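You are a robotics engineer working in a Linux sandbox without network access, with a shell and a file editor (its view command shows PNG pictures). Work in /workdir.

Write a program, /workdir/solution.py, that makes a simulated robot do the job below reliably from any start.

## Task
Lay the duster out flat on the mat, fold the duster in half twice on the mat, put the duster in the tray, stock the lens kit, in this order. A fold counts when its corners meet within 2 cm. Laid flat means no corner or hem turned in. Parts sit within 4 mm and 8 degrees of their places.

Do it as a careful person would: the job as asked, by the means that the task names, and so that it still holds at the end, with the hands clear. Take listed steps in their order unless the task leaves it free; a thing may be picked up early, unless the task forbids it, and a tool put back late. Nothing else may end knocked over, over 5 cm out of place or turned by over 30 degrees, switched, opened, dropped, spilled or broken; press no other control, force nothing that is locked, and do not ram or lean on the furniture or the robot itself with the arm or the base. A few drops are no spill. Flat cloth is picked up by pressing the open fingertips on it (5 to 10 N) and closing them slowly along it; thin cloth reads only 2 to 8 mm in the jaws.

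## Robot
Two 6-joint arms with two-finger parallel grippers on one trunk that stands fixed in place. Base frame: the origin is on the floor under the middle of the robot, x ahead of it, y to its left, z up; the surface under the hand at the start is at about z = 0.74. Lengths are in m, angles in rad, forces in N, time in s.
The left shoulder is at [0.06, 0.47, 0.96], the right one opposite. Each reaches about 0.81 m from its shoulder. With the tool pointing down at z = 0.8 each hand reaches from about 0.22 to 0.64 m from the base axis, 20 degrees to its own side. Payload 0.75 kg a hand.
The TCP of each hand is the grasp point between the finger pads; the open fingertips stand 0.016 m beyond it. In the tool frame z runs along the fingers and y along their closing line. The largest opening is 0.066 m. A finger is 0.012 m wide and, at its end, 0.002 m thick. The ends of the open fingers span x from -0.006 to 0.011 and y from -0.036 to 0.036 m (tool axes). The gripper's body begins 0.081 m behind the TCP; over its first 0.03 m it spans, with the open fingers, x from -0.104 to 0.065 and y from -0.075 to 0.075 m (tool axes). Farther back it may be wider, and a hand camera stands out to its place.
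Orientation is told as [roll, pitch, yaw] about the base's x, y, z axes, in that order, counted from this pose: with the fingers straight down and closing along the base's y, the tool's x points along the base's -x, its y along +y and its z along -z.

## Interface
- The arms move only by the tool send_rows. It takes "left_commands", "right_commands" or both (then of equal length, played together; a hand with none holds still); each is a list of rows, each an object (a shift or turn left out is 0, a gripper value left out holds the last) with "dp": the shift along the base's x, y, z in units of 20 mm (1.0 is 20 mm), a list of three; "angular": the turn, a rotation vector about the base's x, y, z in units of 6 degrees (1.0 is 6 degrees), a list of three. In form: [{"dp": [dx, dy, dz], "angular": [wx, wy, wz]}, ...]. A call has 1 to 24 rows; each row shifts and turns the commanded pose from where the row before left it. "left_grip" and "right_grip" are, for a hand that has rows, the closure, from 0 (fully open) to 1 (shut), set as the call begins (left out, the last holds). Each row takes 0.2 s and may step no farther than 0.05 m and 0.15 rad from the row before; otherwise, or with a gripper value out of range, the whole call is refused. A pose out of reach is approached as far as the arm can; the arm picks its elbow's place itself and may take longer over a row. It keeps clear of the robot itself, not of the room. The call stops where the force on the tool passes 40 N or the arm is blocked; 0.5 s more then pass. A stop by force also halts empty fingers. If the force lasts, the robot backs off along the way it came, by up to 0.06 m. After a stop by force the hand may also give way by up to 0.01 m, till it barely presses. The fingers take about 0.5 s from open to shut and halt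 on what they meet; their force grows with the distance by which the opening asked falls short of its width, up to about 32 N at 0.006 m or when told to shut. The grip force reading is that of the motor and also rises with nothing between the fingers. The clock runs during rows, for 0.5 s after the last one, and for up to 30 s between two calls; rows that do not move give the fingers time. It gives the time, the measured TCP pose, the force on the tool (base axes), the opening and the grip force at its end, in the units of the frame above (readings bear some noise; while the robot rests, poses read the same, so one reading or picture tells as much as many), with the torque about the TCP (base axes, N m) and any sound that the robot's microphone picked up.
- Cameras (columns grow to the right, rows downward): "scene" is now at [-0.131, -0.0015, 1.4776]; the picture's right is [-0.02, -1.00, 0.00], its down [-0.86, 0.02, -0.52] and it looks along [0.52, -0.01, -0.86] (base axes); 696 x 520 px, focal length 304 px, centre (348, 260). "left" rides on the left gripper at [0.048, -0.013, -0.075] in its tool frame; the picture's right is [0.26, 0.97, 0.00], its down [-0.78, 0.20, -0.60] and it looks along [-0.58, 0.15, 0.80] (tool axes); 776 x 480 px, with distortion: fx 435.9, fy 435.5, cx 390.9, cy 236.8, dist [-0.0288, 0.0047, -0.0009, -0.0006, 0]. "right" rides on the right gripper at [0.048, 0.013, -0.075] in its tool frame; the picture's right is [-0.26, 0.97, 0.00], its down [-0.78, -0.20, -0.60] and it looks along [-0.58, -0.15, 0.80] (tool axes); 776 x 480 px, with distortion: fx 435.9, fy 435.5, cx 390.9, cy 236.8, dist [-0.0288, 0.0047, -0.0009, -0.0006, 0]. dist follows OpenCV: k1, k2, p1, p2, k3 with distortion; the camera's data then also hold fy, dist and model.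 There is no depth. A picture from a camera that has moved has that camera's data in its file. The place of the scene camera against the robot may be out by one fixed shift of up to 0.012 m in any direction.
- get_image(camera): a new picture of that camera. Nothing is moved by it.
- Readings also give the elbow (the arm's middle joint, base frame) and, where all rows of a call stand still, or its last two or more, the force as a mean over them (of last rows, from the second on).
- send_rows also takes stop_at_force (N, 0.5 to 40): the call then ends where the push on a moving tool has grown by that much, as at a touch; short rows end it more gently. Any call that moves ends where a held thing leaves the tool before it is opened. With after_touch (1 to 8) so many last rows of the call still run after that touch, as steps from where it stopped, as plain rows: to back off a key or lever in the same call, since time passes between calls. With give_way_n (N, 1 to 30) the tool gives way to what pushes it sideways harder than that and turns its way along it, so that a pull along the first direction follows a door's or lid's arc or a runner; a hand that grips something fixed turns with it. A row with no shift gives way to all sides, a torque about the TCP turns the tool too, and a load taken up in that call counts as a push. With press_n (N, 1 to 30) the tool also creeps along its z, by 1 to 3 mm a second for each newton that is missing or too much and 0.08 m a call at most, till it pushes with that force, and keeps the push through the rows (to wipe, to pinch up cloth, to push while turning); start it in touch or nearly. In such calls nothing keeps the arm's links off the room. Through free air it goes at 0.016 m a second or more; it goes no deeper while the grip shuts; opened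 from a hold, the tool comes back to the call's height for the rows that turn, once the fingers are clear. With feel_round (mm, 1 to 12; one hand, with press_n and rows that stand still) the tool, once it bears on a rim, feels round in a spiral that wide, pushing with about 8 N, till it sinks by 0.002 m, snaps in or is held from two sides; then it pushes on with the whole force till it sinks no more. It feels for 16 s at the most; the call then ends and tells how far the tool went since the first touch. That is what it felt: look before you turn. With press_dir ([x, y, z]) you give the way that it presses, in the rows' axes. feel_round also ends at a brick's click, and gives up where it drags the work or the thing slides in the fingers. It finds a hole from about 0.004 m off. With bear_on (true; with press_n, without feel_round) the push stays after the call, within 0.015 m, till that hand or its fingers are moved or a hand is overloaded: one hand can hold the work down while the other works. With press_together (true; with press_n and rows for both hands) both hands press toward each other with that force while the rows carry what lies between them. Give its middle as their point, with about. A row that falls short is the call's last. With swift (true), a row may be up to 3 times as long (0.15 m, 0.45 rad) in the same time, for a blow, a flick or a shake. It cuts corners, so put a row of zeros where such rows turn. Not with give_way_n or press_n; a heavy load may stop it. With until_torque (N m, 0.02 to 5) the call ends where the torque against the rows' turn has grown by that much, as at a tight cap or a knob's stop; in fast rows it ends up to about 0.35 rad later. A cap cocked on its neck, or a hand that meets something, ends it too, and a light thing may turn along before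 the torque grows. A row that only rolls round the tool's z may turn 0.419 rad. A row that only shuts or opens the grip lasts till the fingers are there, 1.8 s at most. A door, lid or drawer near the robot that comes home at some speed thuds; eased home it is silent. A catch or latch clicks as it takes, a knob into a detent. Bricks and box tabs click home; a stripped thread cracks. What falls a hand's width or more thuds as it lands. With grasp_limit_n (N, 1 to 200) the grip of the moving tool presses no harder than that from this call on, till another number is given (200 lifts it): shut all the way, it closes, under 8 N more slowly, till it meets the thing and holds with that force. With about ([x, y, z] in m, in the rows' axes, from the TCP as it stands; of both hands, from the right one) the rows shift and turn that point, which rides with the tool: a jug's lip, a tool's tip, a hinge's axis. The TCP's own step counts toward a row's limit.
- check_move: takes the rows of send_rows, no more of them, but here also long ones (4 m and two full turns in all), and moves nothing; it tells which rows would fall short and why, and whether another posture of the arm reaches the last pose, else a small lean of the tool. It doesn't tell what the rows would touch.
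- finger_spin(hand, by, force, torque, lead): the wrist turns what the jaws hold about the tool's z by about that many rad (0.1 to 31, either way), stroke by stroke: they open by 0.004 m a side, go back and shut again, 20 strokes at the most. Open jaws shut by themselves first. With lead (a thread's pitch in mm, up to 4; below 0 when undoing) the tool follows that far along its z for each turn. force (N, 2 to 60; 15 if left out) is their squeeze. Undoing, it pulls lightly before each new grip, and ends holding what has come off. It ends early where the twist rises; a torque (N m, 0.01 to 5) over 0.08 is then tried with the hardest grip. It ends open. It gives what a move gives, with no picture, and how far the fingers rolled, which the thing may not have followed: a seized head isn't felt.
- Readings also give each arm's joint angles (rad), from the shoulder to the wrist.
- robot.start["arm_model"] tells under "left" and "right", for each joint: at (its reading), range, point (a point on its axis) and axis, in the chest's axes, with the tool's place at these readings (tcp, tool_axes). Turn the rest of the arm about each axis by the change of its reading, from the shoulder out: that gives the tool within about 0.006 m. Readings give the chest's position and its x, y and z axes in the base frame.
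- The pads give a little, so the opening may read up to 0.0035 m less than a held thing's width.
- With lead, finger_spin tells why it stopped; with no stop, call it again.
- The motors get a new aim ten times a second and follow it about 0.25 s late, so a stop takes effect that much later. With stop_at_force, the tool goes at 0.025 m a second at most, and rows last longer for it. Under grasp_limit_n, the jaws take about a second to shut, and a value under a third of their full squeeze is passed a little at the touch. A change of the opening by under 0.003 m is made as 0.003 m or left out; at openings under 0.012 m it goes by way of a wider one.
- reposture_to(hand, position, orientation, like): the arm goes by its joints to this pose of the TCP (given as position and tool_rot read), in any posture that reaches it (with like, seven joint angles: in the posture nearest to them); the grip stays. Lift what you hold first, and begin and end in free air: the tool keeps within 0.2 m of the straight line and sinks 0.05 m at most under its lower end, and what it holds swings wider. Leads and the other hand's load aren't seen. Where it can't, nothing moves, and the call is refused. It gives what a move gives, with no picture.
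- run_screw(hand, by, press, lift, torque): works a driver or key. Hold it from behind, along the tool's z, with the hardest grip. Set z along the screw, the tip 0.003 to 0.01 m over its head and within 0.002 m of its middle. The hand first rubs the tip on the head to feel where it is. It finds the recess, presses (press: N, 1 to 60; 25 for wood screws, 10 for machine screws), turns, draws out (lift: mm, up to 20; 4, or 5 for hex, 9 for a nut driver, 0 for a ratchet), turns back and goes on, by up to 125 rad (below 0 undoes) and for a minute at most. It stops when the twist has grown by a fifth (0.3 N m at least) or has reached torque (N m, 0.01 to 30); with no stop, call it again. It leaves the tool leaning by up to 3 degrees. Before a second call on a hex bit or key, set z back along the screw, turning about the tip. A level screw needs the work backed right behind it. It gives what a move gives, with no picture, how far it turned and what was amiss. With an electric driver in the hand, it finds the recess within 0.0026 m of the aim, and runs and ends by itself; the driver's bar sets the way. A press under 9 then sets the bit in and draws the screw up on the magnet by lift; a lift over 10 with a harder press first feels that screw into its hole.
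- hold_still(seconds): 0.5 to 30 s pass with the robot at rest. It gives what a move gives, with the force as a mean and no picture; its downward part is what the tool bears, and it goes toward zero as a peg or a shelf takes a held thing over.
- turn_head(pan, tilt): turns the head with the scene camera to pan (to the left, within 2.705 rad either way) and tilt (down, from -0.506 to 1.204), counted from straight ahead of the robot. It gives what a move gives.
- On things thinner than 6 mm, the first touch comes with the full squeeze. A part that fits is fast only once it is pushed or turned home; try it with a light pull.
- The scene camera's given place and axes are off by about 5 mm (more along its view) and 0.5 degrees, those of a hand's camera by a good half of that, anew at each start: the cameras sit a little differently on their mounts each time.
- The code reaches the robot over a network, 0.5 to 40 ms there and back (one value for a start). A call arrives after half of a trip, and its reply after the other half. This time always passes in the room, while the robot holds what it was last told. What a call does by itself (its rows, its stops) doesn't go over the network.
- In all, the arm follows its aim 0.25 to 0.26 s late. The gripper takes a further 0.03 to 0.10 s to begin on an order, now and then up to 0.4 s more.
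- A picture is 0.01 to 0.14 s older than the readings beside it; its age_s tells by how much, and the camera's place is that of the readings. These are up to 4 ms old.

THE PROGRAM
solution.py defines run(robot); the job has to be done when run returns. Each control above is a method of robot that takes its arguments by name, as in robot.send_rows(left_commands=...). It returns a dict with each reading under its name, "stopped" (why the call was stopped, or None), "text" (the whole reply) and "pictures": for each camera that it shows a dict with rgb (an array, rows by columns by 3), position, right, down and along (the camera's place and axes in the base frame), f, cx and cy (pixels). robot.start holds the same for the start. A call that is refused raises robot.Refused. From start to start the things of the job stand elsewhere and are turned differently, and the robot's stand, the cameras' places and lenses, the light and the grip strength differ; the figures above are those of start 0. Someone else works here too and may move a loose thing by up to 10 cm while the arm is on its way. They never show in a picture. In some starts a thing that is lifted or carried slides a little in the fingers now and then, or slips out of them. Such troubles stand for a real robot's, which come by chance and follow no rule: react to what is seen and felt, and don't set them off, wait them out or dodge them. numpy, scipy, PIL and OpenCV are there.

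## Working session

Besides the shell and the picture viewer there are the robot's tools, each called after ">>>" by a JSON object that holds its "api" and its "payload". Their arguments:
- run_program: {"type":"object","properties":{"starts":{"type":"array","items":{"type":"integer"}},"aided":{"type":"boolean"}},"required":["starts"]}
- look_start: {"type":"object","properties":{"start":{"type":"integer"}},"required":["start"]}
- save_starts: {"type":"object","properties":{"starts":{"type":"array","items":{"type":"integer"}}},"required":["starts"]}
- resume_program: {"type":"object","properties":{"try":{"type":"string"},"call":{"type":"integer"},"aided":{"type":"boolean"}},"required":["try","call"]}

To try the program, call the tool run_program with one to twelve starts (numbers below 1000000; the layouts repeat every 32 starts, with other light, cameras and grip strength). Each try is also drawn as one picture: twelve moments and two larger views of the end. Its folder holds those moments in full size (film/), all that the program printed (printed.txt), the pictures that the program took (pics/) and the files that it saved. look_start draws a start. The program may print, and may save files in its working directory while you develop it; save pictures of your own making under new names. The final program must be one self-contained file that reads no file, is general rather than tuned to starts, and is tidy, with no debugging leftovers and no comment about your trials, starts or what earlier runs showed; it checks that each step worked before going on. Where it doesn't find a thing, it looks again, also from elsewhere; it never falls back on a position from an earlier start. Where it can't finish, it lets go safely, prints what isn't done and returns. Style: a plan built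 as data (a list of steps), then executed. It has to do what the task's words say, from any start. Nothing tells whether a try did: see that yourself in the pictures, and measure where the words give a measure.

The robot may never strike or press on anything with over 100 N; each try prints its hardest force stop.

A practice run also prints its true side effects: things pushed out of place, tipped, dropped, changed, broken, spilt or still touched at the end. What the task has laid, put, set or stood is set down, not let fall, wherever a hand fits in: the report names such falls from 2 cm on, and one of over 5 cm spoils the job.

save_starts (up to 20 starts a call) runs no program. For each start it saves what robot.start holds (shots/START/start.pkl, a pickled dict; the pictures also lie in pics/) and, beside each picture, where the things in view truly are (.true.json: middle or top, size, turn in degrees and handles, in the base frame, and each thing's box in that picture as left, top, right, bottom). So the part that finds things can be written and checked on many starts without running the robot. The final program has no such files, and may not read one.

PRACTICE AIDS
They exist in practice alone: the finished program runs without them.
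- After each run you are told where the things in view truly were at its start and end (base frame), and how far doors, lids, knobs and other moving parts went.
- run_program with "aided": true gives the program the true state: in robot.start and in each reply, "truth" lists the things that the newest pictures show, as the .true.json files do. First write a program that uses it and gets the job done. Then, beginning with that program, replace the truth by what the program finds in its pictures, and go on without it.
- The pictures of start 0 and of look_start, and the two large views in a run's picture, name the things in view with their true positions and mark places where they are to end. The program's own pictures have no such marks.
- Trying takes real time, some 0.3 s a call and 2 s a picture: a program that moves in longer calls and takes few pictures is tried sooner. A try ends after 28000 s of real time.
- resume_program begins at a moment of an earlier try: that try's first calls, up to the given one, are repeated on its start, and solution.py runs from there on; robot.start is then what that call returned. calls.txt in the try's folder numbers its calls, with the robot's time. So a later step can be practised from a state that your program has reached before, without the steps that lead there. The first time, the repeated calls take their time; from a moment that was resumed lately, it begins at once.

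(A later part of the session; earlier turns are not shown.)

```bash
cd /workdir; python3 dev/f7.py 127; python3 dev/f6.py 127 | cut -c1-700; for s in 104 97 98 99 100 101 105 108 109 110 112; do echo "== $s"; grep -E "^(DONE|FAILED|TROUBLE|R quartered|R intray|R shape|R bay)" runs/127_start$s/log.txt | cut -c1-110; grep -oE "seen \[.*" runs/127_start$s/log.txt; done
```

```text
127_start100 upper was x=0.28 near y=0.00 near [3. 1.] far [-19. -12.] sx  -8.0 rot   6.5 sy  -5.5
127_start104 upper was x=0.33 near y=0.04 near [ 8. -5.] far [-2. -1.] sx   3.0 rot  -2.0 sy  -3.0 | 2nd [-4.  4.] inner [-5. -1.] top [-17.   5.] max 18
127_start105 upper was x=0.33 near y=-0.07 near [11.  5.] far [2. 0.] sx   6.5 rot   2.5 sy   2.5 | 2nd [0. 1.] inner [3. 5.] top [-6.  6.] max 9
127_start108 upper was x=0.29 near y=-0.03 near [0. 2.] far [ -5. -10.] sx  -2.5 rot   6.0 sy  -4.0 | 2nd [-5. -4.] inner [  6. -17.] top [-13.  -1.] max 25
127_start109 upper was x=0.28 near y=-0.00 near [6. 4.] far [4. 3.] sx   5.0 rot   0.5 sy   3.5 | 2nd [2. 3.] inner [-1. 15.] top [-3. 18.] max 18
127_start109 upper was x=0.28 near y=0.00 near [7. 2.] far [1. 2.] sx   4.0 rot   0.0 sy   2.0 | 2nd [0. 2.] inner [23. -1.] top [19. -1.] max 23
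127_start112 upper was x=0.29 near y=-0.07 near [ 4. -2.] far [ 3. -1.] sx   3.5 rot  -0.5 sy  -1.5
127_start97/ upper was x=0.28 near y=0.00 near [-8.  3.] far [-9. 10.] sx  -8.5 rot  -3.5 sy   6.5 | 2nd [-19.  17.] inner [2. 8.] top [-27.   6.] max 29
127_start98/ upper was x=0.34 near y=-0.07 near [ 6. 21.] far [5. 5.] sx   5.5 rot   8.0 sy  13.0 | 2nd [1. 7.] inner [-1. 17.] top [  7. -18.] max 36
127_start98/ upper was x=0.33 near y=-0.07 near [22. 37.] far [20.  9.] sx  21.0 rot  14.0 sy  23.0
127_start99/ upper was x=0.28 near y=-0.08 near [ 0. -2.] far [0. 0.] sx   0.0 rot  -1.0 sy  -1.0 | 2nd [-3.  1.] inner [-5.  2.] top [-4. -3.] max 5
[2.68181818 2.77272727 3.22727273] [7.62255245 5.02432101 8.01522312]
[[1.         0.54584774 0.72247225]
 [0.54584774 1.         0.58877882]
 [0.72247225 0.58877882 1.        ]]
== 100 
 15 pl3.3:12 | 33L a1.5:33 | 53R a1.8:35 | 74L a1.5:42 | 90LR D192 A44 [(0,29),(2,39)] LAY382 pl0.0:39 pl1.8:20 | 125LR D288 A69 [(1,28),(2,37)] LAY250 
 135 SQ1.34 H0 pl2.2:29 | 153L a1.5:20 | 168LR D221 A50 [(0,34),(2,17)] LAY392 pl2.2:15 | 192LR D285 A47 [(1,7),(2,17)] | 198L a1.8:22 | 218R a1.8:24 | 239L a0.0:24 a1.1:56 | 272LR D180 A44 [(2,29),(0,62)] LAY381 pl1.8:8 | 296LR D295 A68 [(1,11),(0,64)] LAY243 
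 307 SQ1.20 H1 pl2.2:38 pr2.2:20 | 330LR D293 A88 [(2,39),(3,16)] LAY264 
 340 SQ1.00 dr flat? 309 291 311 298 3 1 3 7 14 
 357 H2 pl2.0:35 pr2.2:31 | 376LR D266 A81 [(2,36),(3,31)] LAY270 
 387 SQ1.01 flat? 309 236 315 235 8 4 3 7 5 
 391 H1 pl1.8:22 pr1.8:18 | 412LR D283 A83 [(1,26),(0,18)] LAY257 
 423 SQ0.99 dr flat? 313 312 310 314 5 3 7 9 7 flat? 313 312 310 315 4 3 7 10 7 FLAT
== 101 
 15 pl1.7:45 | 30L a1.7:23 | 51R a1.4:30 | 68LR D178 A51 [(0,25),(2,19)] LAY390 pl3.4:65 | 92LR D157 A30 [(1,67),(2,19)] | 97L a1.7:29 | 117R a1.4:35 | 133LR D179 A45 [(0,26),(2,27)] LAY389 pl2.2:31 | 155LR D302 A70 [(3,23),(2,24)] LAY238 
 166 H0 pl1.7:80 | 186L a1.7:19 | 206R a1.7:28 | 224LR D204 A50 [(1,24),(3,16)] LAY365 pl2.0:15 | 245LR D262 A45 [(0,11),(3,16)] | 250L a0.0:28 a1.4:30 | 289R a1.4:30 | 306LR D220 A54 [(1,25),(3,30)] LAY395 pl2.0:17 | 327LR D256 A40 [(0,15),(3,29)] | 334L a0.0:25 a0.0:46 a0.0:13 a1.7:40 | 405R a1.7:24 | 422LR D249 A60 [(1,20),(3,42)] LAY381 pl2.0:26 | 445LR D309 A84 [(2,19),(3,26)] LAY264 
 456 SQ0.98 dr dr dr flat? 303 299 314 316 4 2 9 6 11 
 497 H1
== 104 
 15 pl3.7:53 | 32L a1.9:35 | 52R a1.9:24 | 71LR D164 A39 [(0,20),(2,31)] LAY374 pl1.5:14 | 95LR D254 A76 [(1,18),(2,30)] LAY276 swung 
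 107 H1 pl2.2:25 pr1.9:37 | 128LR D281 A82 [(0,27),(3,37)] LAY238 swung 
 140 SQ1.0 dr dr dr dr dr dr flat? 319 315 316 316 1 5 7 4 5 flat? 319 315 315 316 1 5 7 4 5 FLAT
== 105 
 15 pl2.6:31 | 32L a1.2:49 | 52R a1.4:21 | 69LR D211 A52 [(0,18),(2,43)] LAY391 pl1.4:19 | 94LR D292 A58 [(1,15),(2,42)] | 101L a0.0:51 a1.2:45 | 134LR D171 A45 [(1,14),(3,40)] LAY402 pl2.2:27 | 156LR D275 A79 [(2,22),(3,34)] LAY278 
 167 SQ1.00 dr flat? 316 321 316 321 3 3 7 4 4 flat? 316 321 316 321 3 3 7 4 4 FLAT
== 108 
 15 pl2.8:33 | 37L a1.6:25 | 56R a1.4:15 | 72LR D208 A49 [(0,20),(2,21)] LAY407 pl1.6:8 | 95LR D276 A81 [(3,3),(2,22)] LAY290 
 104 SQ0.99 dr flat? 316 317 319 314 0 2 7 15 11 flat? 316 317 319 314 0 1 7 15 11 FLAT 
 222 pl2.3:86 | 231L a1.8:28 | 251R a1.6:49 | 272L a0.0:25 a1.8:40 | 308R a1.6:38 | 329L 
 333 pl2.8:28 | 340L a0.0:30 a0.0:50 a1.6:39 | 395R a0.0:45 a0.0:41 a0.0:40 a0.0:43 
 472 pl3.5:42 | 489L
== 109 
 15 pl2.4:78 | 28L a0.0:16 a0.0:26 a1.5:33 | 82R a1.3:24 | 98LR D199 A54 [(3,25),(1,32)] LAY384 pl1.8:22 | 120LR D296 A88 [(0,24),(1,27)] LAY277 
 131 SQ0.99 dr dr flat? 317 323 317 310 3 1 7 5 6 flat? 317 323 316 311 3 1 6 5 6 FLAT 
 256 pl2.0:92 | 263L a0.7:37 a1.3:37 | 300R a1.3:36 | 318LR D198 A47 [(2,33),(0,40)] LAY387 pl1.3:20 | 339LR D322 A94 [(3,23),(0,36)] LAY288 
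 349 SQ1.00 dr flat? 316 318 317 325 1 5 7 12 10 flat? 316 318 317 325 1 5 7 11 10 FLAT 
 462 pl2.0:95 | 470L a0.2:33
== 110 
 15 pl2.0:33 | 29L a2.3:27 | 48R a0.0:37 a1.6:35 | 80LR D145 A35 [(3,38),(1,21)] LAY366 pl1.6:15 | 105LR D315 A61 [(2,21),(1,21)] | 112L a1.4:19 | 128LR D214 A50 [(2,21),(0,13)] LAY409 pl0.0:39 pl2.3:13 | 164LR D231 A42 [(1,11),(0,12)] | 170L a0.0:22 a2.0:26 | 207R a1.0:32 a1.0:42 a1.6:50 | 260L a1.6:66 | 281R a1.2:26 | 301L 
 305 pl3.0:56 | 316L a10.7:19 | 337R a1.7:31 | 354LR D223 A54 [(2,37),(0,25)] LAY400 pl1.8:7 | 381LR D297 A64 [(1,13),(0,25)] | 387R a1.2:34 | 405LR D223 A53 [(2,33),(0,25)] LAY410 pl1.6:19 | 428LR D295 A72 [(1,26),(0,24)] LAY286 
 438 H0 pl2.2:26 | 452L a2.2:25 | 466LR D197 A44 [(2,31),(0,19)] LAY364 pl1.0:18 | 487LR D328 A81 [(1,28),(0,19)] LAY261 
 498
== 112 
 15 pl2.3:42 | 28L a0.0:49 a1.9:41 | 65R a1.1:28 | 81LR D201 A47 [(0,21),(2,41)] LAY370 pl1.1:2 | 105LR D279 A43 [(1,6),(2,40)] | 112L a1.5:30 | 132R a1.1:33 | 148LR D212 A49 [(0,27),(2,30)] LAY387 pl2.3:32 | 174LR D218 A36 [(1,27),(2,30)] | 180L a1.1:32 | 200R a0.0:58 a1.5:32 | 234LR D205 A46 [(0,27),(2,32)] LAY387 pl1.5:13 | 259LR D235 A44 [(1,20),(2,31)] | 267L a1.5:33 | 283LR D204 A50 [(1,24),(3,33)] LAY371 pl1.5:22 | 309LR D311 A98 [(0,17),(3,32)] LAY284 
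 319 SQ1.01 dr flat? 314 304 316 304 3 1 8 7 10 flat? 315 303 315 305 3 1 8 7 10 FLAT 
 409 pl0.0:93 
 417 pl1.5:79 | 426L a1.5:19 | 446R a1.5:31 | 462LR D234 A53 [(0,23),(2,26)] LAY406 pl1.1:1 | 487LR D293 A86 [(1,6),(2,24)] LAY285 
 497 SQ0.99
== 96 
 15 pl1.6:54 | 29L a1.6:23 | 49R a1.8:27 | 69L a2.1:40 | 89R a0.0:63 a0.0:27 a0.5:75 a2.1:39 | 161L 
 165 pl1.6:40 | 178L a1.8:32 | 199R 
 202 pr0.0:810 
 220 
 233 
 245 
 257 
 269 
 281 
 293 
 305 
 317 
 329 
 341 
 353 
 365 
 377 
 389 
 401 
 413 
 425 
 437 
 449 
 461 
 473 
 485 
 497
== 97 
 15 pl7.4:16 | 30L a1.4:53 | 50R a2.0:20 | 66LR D184 A44 [(0,23),(2,49)] LAY386 pl2.2:21 | 90LR D263 A74 [(1,19),(2,25)] LAY271 
 101 SQ1.00 dr flat? 318 315 314 319 3 2 6 6 5 flat? 318 315 314 319 3 2 6 6 5 FLAT 
 217 pl1.8:86 | 225L a1.6:31 | 245R a1.4:16 | 260LR D189 A46 [(3,20),(1,29)] LAY365 pl2.0:15 | 284LR D265 A46 [(2,10),(1,29)] | 291R a0.0:28 a1.4:46 | 325LR D210 A53 [(3,41),(1,29)] LAY391 pl2.2:34 | 347LR D290 A68 [(0,28),(1,29)] LAY242 
 358 H1 pl2.0:32 pr2.0:47 | 380LR D331 A74 [(3,32),(2,79)] LAY207 
 391 H1 pl2.0:37 pr2.0:39 | 410LR D316 A78 [(0,37),(1,39)] LAY212 
 422 SQ0.98 dr dr dr flat? 305 303 317 306 6 0 7 4 12 flat? 305 303 317 306 7 0 7 4 12 FLAT
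== 98 
 15 pl2.0:27 | 34L a1.3:36 | 54R a1.7:29 | 71LR D217 A53 [(0,31),(2,32)] LAY384 pl2.0:20 | 95LR D296 A88 [(1,23),(2,33)] LAY298 
 104 SQ0.99 dr flat? 316 321 308 317 1 4 7 6 5 flat? 316 321 307 317 1 4 7 6 5 FLAT 
 218 pl1.7:68 | 225L a1.7:24 | 245R a1.7:17 | 261LR D194 A48 [(3,20),(1,20)] LAY396 pl2.3:21 | 286LR D293 A86 [(2,23),(1,19)] LAY282 
 296 SQ1.02 dr flat? 315 320 314 318 5 1 5 6 7 flat? 315 320 314 319 4 1 5 6 7 FLAT 
 380 pl0.0:113 
 388 H1 
 397 H1 
 406 H1 
 415 pl1.3:123 | 427L a1.7:26 | 446R a1.7:37 | 462LR D180 A49 [(2,37),(0,24)] LAY377 pl1.7:86 | 489LR D149 A29 [(3,93),(0,23)] | 494L
== 99 
 15 pl3.0:50 | 32L a6.3:57 | 52R a1.5:20 | 72L a2.0:28 | 89LR D204 A48 [(0,19),(2,25)] LAY386 pl1.5:16 | 110LR D288 A80 [(3,17),(2,25)] LAY274 
 121 SQ0.99 dr flat? 317 319 316 317 4 1 4 4 3 flat? 317 319 316 317 4 1 4 4 3 FLAT
== 104
DONE lay the duster out flat 292.5 202 [[313.0, 316.0, 444.0], 0.99, 0.747]
DONE fold the duster once 373.9 265 [[9.0, 312.0, 314.0], 0.49, 0.771]
R shape [0.157, 0.158, 0.158, 0.158] [0.004, 0.005, 0.004, 0.005] 0.0039
R quartered 0.0168 0.0018 [[13.0, 13.0, 18.0], 0.26, 0.757] [[0.503, 0.24, 0.742], [0.507, 0.236, 0.741], [0.4
DONE fold the duster again 433.9 314 [[13.0, 13.0, 18.0], 0.26, 0.757]
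R bay [0.104, 0.091] 0.026
R intray 0.0084 [[8.0, 8.0, 9.0], 0.24, 0.769] [[0.379, -0.03, 0.745], [0.381, -0.028, 0.745], [0.383, -0.037,
DONE put the duster in the tray 487.4 344 [[8.0, 8.0, 9.0], 0.24, 0.769]
DONE stock the lens spray bottle 561.7 408 [[7.0, 8.0, 9.0], 0.24, 0.769]
DONE stock the lens brush 600.2 439 [[8.0, 9.0, 9.0], 0.24, 0.769]
DONE stock the air blower 638.2 470 [[8.0, 9.0, 9.0], 0.24, 0.768]
seen [2, 9, -2, 123, 137]
== 97
DONE lay the duster out flat 167.2 118 [[316.0, 317.0, 447.0], 1.0, 0.751]
DONE fold the duster once 227.6 166 [[13.0, 316.0, 324.0], 0.51, 0.767]
R shape [0.156, 0.159, 0.158, 0.16] [0.012, 0.009, 0.006, 0.006] 0.0105
R quartered 0.0335 0.0069 [[14.0, 28.0, 29.0], 0.26, 0.777] [[0.487, 0.232, 0.744], [0.468, 0.249, 0.748], [0.
FAILED fold the duster again 290.6 217 [[14.0, 28.0, 29.0], 0.26, 0.777]
DONE lay the duster out flat 652.7 463 [[314.0, 315.0, 439.0], 0.93, 0.768]
seen [12, 1, 7, 139, 134]
== 98
DONE lay the duster out flat 170.6 122 [[313.0, 315.0, 447.0], 1.0, 0.748]
DONE fold the duster once 231.5 172 [[22.0, 312.0, 317.0], 0.47, 0.763]
R shape [0.156, 0.158, 0.155, 0.158] [0.012, 0.016, 0.003, 0.005] 0.0127
R quartered 0.0379 0.0049 [[19.0, 26.0, 36.0], 0.25, 0.772] [[0.486, 0.241, 0.741], [0.487, 0.248, 0.744], [0.
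FAILED fold the duster again 298.4 218 [[19.0, 26.0, 36.0], 0.25, 0.772]
DONE lay the duster out flat 445.0 315 [[314.0, 316.0, 446.0], 0.99, 0.752]
FAILED fold the duster once 525.1 377 [[43.0, 316.0, 337.0], 0.53, 0.768]
seen [1, 3, -5, 133, 140]
seen [1, 43, -1, 140, 154]
== 99
DONE lay the duster out flat 197.0 140 [[317.0, 317.0, 447.0], 1.0, 0.747]
DONE fold the duster once 257.6 192 [[2.0, 314.0, 314.0], 0.51, 0.768]
R shape [0.154, 0.156, 0.157, 0.152] [0.005, 0.007, 0.003, 0.004] 0.0042
R quartered 0.0077 0.0013 [[4.0, 5.0, 5.0], 0.24, 0.761] [[0.469, 0.235, 0.741], [0.465, 0.232, 0.751], [0.464
DONE fold the duster again 319.6 239 [[4.0, 5.0, 5.0], 0.24, 0.761]
R bay [0.11, 0.094] 0.0262
R intray 0.0174 [[8.0, 9.0, 13.0], 0.23, 0.781] [[0.337, -0.164, 0.745], [0.342, -0.176, 0.759], [0.34, -0.168
DONE put the duster in the tray 369.1 269 [[8.0, 9.0, 13.0], 0.23, 0.781]
DONE stock the lens spray bottle 406.5 298 [[7.0, 8.0, 12.0], 0.23, 0.781]
DONE stock the lens brush 443.2 327 [[7.0, 8.0, 12.0], 0.23, 0.781]
DONE stock the air blower 486.6 359 [[8.0, 8.0, 12.0], 0.23, 0.781]
DONE stock the swab tube 523.9 392 [[8.0, 8.0, 13.0], 0.23, 0.781]
R bay [0.111, 0.094] 0.0261
seen [2, 3, -2, 129, 139]
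== 100
DONE lay the duster out flat 609.5 441 [[315.0, 316.0, 445.0], 0.99, 0.752]
DONE fold the duster once 669.9 491 [[22.0, 314.0, 317.0], 0.5, 0.764]
seen [1, 1, -1, 135, 135]
== 101
== 105
DONE lay the duster out flat 245.9 185 [[311.0, 318.0, 444.0], 0.99, 0.747]
DONE fold the duster once 304.6 234 [[12.0, 317.0, 319.0], 0.49, 0.766]
R shape [0.164, 0.158, 0.155, 0.159] [0.005, 0.008, 0.006, 0.004] 0.005
R quartered 0.0092 0.002 [[8.0, 8.0, 9.0], 0.26, 0.762] [[0.482, 0.238, 0.748], [0.488, 0.232, 0.744], [0.488,
DONE fold the duster again 361.6 279 [[8.0, 8.0, 9.0], 0.26, 0.762]
R bay [0.115, 0.097] 0.0271
R intray 0.0098 [[8.0, 8.0, 8.0], 0.24, 0.776] [[0.383, -0.176, 0.751], [0.381, -0.168, 0.748], [0.381, -0.168
DONE put the duster in the tray 414.8 309 [[8.0, 8.0, 8.0], 0.24, 0.776]
DONE stock the lens spray bottle 450.4 333 [[8.0, 8.0, 9.0], 0.24, 0.776]
DONE stock the lens brush 483.5 357 [[8.0, 8.0, 8.0], 0.24, 0.776]
DONE stock the air blower 524.6 390 [[8.0, 8.0, 8.0], 0.24, 0.774]
seen [4, 3, 4, 141, 137]
== 108
DONE lay the duster out flat 168.6 122 [[314.0, 315.0, 448.0], 1.0, 0.759]
DONE fold the duster once 235.8 176 [[11.0, 315.0, 315.0], 0.49, 0.765]
R shape [0.157, 0.152, 0.159, 0.164] [0.005, 0.01, 0.003, 0.005] 0.007
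R quartered 0.0274 0.0024 [[17.0, 18.0, 25.0], 0.26, 0.764] [[0.465, 0.24, 0.741], [0.452, 0.239, 0.754], [0.4
FAILED fold the duster again 293.1 222 [[17.0, 18.0, 25.0], 0.26, 0.764]
seen [17, 1, -1, 135, 138]
== 109
DONE lay the duster out flat 210.5 163 [[312.0, 314.0, 446.0], 0.99, 0.751]
DONE fold the duster once 270.4 213 [[7.0, 311.0, 315.0], 0.49, 0.762]
R shape [0.174, 0.17, 0.159, 0.144] [0.003, 0.025, 0.002, 0.002] 0.0215
FAILED fold the duster again 321.7 256 [[4.0, 17.0, 19.0], 0.27, 0.768]
DONE lay the duster out flat 478.7 366 [[315.0, 317.0, 445.0], 0.99, 0.751]
DONE fold the duster once 538.6 415 [[7.0, 317.0, 318.0], 0.5, 0.767]
R shape [0.159, 0.158, 0.157, 0.165] [0.006, 0.01, 0.004, 0.005] 0.0067
R quartered 0.0049 0.0197 [[4.0, 23.0, 23.0], 0.26, 0.758] [[0.495, 0.236, 0.741], [0.491, 0.236, 0.744], [0.4
FAILED fold the duster again 595.7 462 [[4.0, 23.0, 23.0], 0.26, 0.758]
seen [1, 7, -2, 142, 131]
seen [3, 6, 0, 143, 135]
== 110
== 112
DONE lay the duster out flat 452.8 338 [[308.0, 308.0, 426.0], 0.96, 0.755]
DONE fold the duster once 512.9 387 [[4.0, 309.0, 312.0], 0.5, 0.763]
TROUBLE 406 the duster's layers have parted 
FAILED fold the duster again 536.2 406 [[146.0, 269.0, 273.0], 0.33, 0.893]
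seen [11, 8, -4, 138, 139]
```

```bash
cd /workdir; wc -l src/*.py; cat build.sh; cat src/90_plan.py; cat src/05_dev.py
```

```text
    83 src/05_dev.py
   135 src/10_geometry.py
   161 src/20_pictures.py
    54 src/25_fitting.py
   203 src/30_arms.py
   279 src/40_pinch.py
   476 src/50_spread.py
   279 src/60_fold.py
   175 src/75_kitsight.py
   254 src/80_kit.py
    59 src/85_tray.py
    85 src/90_plan.py
  2243 total
#!/bin/bash
# usage: build.sh [extra files] : development build
cd /workdir; cat src/05_dev.py src/[1-9]*.py "$@" > solution.py; echo; echo 'run = dev(run)' >> solution.py; python3 -m py_compile solution.py && echo built


# ---------------------------------------------------------------- the job

@dataclass
class Step:
    """A step of the job. check tells whether act has worked; begun is the step to go back to if the work is spoilt."""
    name: str
    act: callable
    check: callable
    begun: int


def make_plan():
    plan = [Step("lay the duster out flat", spread, lies_flat, 0),
            Step("fold the duster once", fold_once, lies_doubled, 0),
            Step("fold the duster again", fold_twice, lies_quartered, 0),
            Step("put the duster in the tray", put_in_tray, lies_in_tray, 0)]
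    first = len(plan)
    for count, part in enumerate(KIT, 1):
        plan.append(Step(f"stock the {part.name}", partial(stock, part=part), partial(are_stocked, parts=KIT[:count]), first))
    return plan


def succeeds(rig, action, *arguments):
    """Whether an action runs to its end, and a check comes out true."""
    try:
        outcome = action(rig, *arguments)
    except (Failed, rig.robot.Refused, ValueError, cv2.error, np.linalg.LinAlgError) as trouble:
        print(trouble)
        log("TROUBLE", _calls[0], str(trouble)[:300], "" if isinstance(trouble, Failed) else traceback.format_exc())  #D
        return False
    return outcome is None or bool(outcome)


def execute(rig, mat, plan, setbacks=24, patience=1750):
    """Work through the plan, and return the steps that are not done.

    A step that fails is tried once more if the step before it still holds; otherwise the work is begun anew,
    up to so many setbacks or seconds.
    """
    index, repeated = 0, False
    while index < len(plan):
        step = plan[index]
        log("STEP", step.name, rig.state["time"], _calls[0])  #D
        if succeeds(rig, step.act, mat) and succeeds(rig, step.check, mat):
            log("DONE", step.name, rig.state["time"], _calls[0], gaps())  #D
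            if index + 1 == STOP_AFTER: return []  #D
            if index + 1 == CYCLE: index = -1  #D
            index, repeated = index + 1, False
            continue
        print("did not work:", step.name)
        log("FAILED", step.name, rig.state["time"], _calls[0], gaps())  #D
        setbacks -= 1
        if not setbacks or step.begun == 0 and rig.state["time"] > patience:
            break
        repeated = (index > step.begun and not repeated and not hands_holding(rig)
                    and succeeds(rig, plan[index - 1].check, mat))
        index = index if repeated else step.begun
    return plan[index:]


def clear_hands(rig, mat):
    """Set down on the mat whatever is still held, and take the hands away."""
    if any(has_part(rig, part) for part in KIT):
        hop(rig, np.r_[mat - [0.1, 0.14], TABLE + 0.1, rig.pose("right")[3:]], CARRYING)
        rig.stay(RIGHT, rows=24, **PRESS)
        let_go(rig, RIGHT, FULL_OPENING)
    empty_hands(rig, mat)
    rig.park()


def run(robot):
    rig, plan = Rig(robot), make_plan()
    try:
        mat = survey(rig)
        log("CAL", mat.tolist(), {k: v.round(5).tolist() for k, v in rig.errors.items()}); pickle.dump((mat, rig.errors), open("cal.pkl", "wb"))  #D
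        plan = execute(rig, mat, plan)
        if not plan and outline_in_bay(rig, mat) is None:
            print("not done: the duster no longer lies in the tray")
        clear_hands(rig, mat)
    except (Failed, robot.Refused) as trouble:
        print(trouble)
    for step in plan:
        print("not done:", step.name)
import time, pickle, traceback
import numpy as np, cv2
_T0=time.time(); _log=open('log.txt','w'); _N=[0]; TRUTH={}; _calls=[0]; MAXCALLS=[150]
def _f(x):
    if isinstance(x,np.ndarray): return np.round(x,3).tolist()
    if isinstance(x,(float,np.floating)): return round(float(x),4)
    if isinstance(x,(list,tuple)): return [_f(y) for y in x]
    if isinstance(x,dict): return {k:_f(y) for k,y in x.items()}
    return x
def log(*a): print(*[_f(x) for x in a],file=_log,flush=True)
def show(rig,hands):
    L=rig.state
    log('  >',_calls[0],L['time'],*[f"{h[0]} {_f(rig.pose(h)[:3])} {rig.pose(h)[3:].round().astype(int).tolist()} F{L[h+'_contact_force']} w{L[h+'_width']}/{L[h+'_grip_force']}" for h in hands],(L['stopped'] or '')[:100],'SHORT '+L['text'][L['text'].find('short by')-90:][:160].replace('\n',' ') if 'short by' in L['text'] else '')
def save(name,rgb,marks=(),text='',scale=1):
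    im=cv2.resize(np.ascontiguousarray(rgb),None,fx=scale,fy=scale,interpolation=cv2.INTER_CUBIC)
    for i,m in enumerate(marks):
        if np.abs(m).max()<1e4: cv2.drawMarker(im,tuple(int(round((v+0.5)*scale)) for v in m),[(255,0,255),(0,255,0),(255,0,0),(0,255,255)][i%4],0,9,1)
    if im.shape[:2]==(480,776): im=np.ascontiguousarray(im[::-1,::-1])
    cv2.putText(im,text,(2,im.shape[0]-6),0,0.5,(255,255,255))
    _N[0]+=1; cv2.imwrite(f'{name}_{_N[0]:03d}.png',im[...,::-1]); log('  pic',f'{name}_{_N[0]:03d}',text,'rt',round(time.time()-_T0))
def dump(name,obj): pickle.dump(obj,open(f'{name}_{_N[0]:03d}_{_calls[0]}.pkl','wb'))
class Spy:
    def __init__(s,r): s._r=r; s.start=r.start; s.Refused=r.Refused; s._t(r.start)
    def _t(s,o):
        for t in o.get('truth') or []: TRUTH[t['name']+('2' if t['name']=='tray' and 'top' in t else '')]=t
    def __getattr__(s,k):
        def f(**kw):
            _calls[0]+=1; assert _calls[0]<MAXCALLS[0],'too many calls'; o=getattr(s._r,k)(**kw); s._t(o); return o
        return f
def dev(fn):
    def run(robot):
        try: fn(Spy(robot))
        except Exception: log(traceback.format_exc()); print('EXC')
    return run
def own(): return np.array(TRUTH['duster']['own_corners']) if 'duster' in TRUTH else np.zeros((0,3))
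def off_corner(p):
    c=own()
    if not len(c): return None
    d=np.linalg.norm(c[:,:len(p)]-p,axis=1); return (int(d.argmin()),round(d.min()*1000))
def hp(rig,h,text=''):
    v=rig.look(h); p,a=rig.tool(h); w=rig.width(h)/2; im=v.rgb.copy()
    for c in own(): cv2.drawMarker(im,tuple(int(x) for x in np.clip(v.project(c),-999,999)),(255,0,0),0,9,1)
    save('h',np.ascontiguousarray(im[::-1,::-1][130:480,160:620]),text=f"{h[0]} {text} w{rig.width(h)*1000:.1f} {off_corner(rig.tips(h))}")
def vp(view,chart,text,marks=()):
    im=chart.rgb.copy(); t=TRUTH.get('duster')
    for i,c in enumerate(own()): cv2.circle(im,tuple(int(round(x)) for x in chart.pixels(view.on_plane(view.project(c)))),2,(255,0,0),-1)
    log('TOP',text,t and (t['own_corners'],t['lies_open'],t['top_z']))
    save('v',im,[chart.pixels(m) for m in marks],f"{text} {t and t['lies_open']}")
def _dots(v,pts,im,col):
    for q in v.project(np.array(pts)): cv2.circle(im,tuple(np.clip(q,-999,1999).round().astype(int).tolist()),1,col,-1)
def kp(v,p,foot,axis,text):
    im=(255*(v.rgb/255.)**0.7).astype(np.uint8); front,side,d,h=[a[0] for a in facing(v,foot[None],axis[None])]
    z,r,sl,_=p.slices(0.004).T; g=np.arccos(np.clip((r+sl*(h-z))/d,-1,1))
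    pts=[foot+zz*axis+rr*(np.cos(a)*front+np.sin(a)*side) for sg in (1,-1) for zz,rr,a in zip(z,r,sg*g)]
    pts+=[foot+zz*axis+rr*(np.cos(a)*front+np.sin(a)*side) for zz,rr in [(0,p.radius)]+[(b[0],b[2]) for b in p.bands] for a in np.linspace(-1.1,1.1,7)]
    _dots(v,pts,im,(0,255,0)); save('k',im,text=text); log('KP',p.name,text)
def kr(v,rack,text):
    im=v.rgb.copy(); _dots(v,placed(rack_edges(0),rack)[0],im,(255,0,255)); save('k',im,text=text); log('KR',rack,text)
def true_gap(p):
    if p.name not in TRUTH or 'tray' not in TRUTH: return None
    tr=TRUTH['tray']; yaw=tr['yaw']+90; r0=np.r_[np.array(tr['centre'][:2])+0.108*towards(yaw),RACK_TOP,yaw]; t=TRUTH[p.name]
    return ((hole_of(p,r0)-np.r_[t['centre'][:2],t['foot_top_z'][0]])*1000).round(),t['tilt']
def sv(rig,t=''): save('s',rig.look('scene').rgb[120:400,200:580],scale=1.5,text=t)
def spread_of():
    c=own()
    if not len(c): return None
    return (np.linalg.norm(c[:,None,:2]-c[:,:2],axis=2).max()*1000).round(), ((c-[*c[0,:2],TABLE])*1000).round().astype(int).tolist()
def gaps():
    c=own()
    if not len(c): return None
    d=np.linalg.norm(c[:,None,:2]-c[:,:2],axis=2); return (np.sort(d,axis=1)[:,1:].max(0)*1000).round().tolist(), TRUTH['duster']['lies_open'], TRUTH['duster']['top_z']
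def sv2(rig,t=''): save('s',rig.look('scene').rgb[0:360,170:530],text=t)
def closeups(rig,sh):
    c=sh.corners[0]; out=[]
    for yaw,tilt in [(-90,10),(-125,25)]:
        v=look_closely(rig,{'left':c-[0.01,0.01]},{'left':(yaw,tilt)})['left']; out.append((v.rgb,v.position,v.axes,v.lens,v.distortion))
        im=v.rgb.copy(); _dots(v,own(),im,(255,0,0)); save('c',im,text=f'{yaw} {gaps()}')
    dump('close',(out,own(),sh.corners))
def cp(rig,h,text,pts=()):
    v=rig.look(h); im=v.rgb.copy()
    if len(own()): _dots(v,own(),im,(255,0,0))
    if len(pts): _dots(v,pts,im,(255,0,255))
    save('c',im,text=text); dump('cp',(v.rgb,v.position,v.axes,v.lens,v.distortion,text,rig.tips('left'),rig.tips('right'),own())); return v
```

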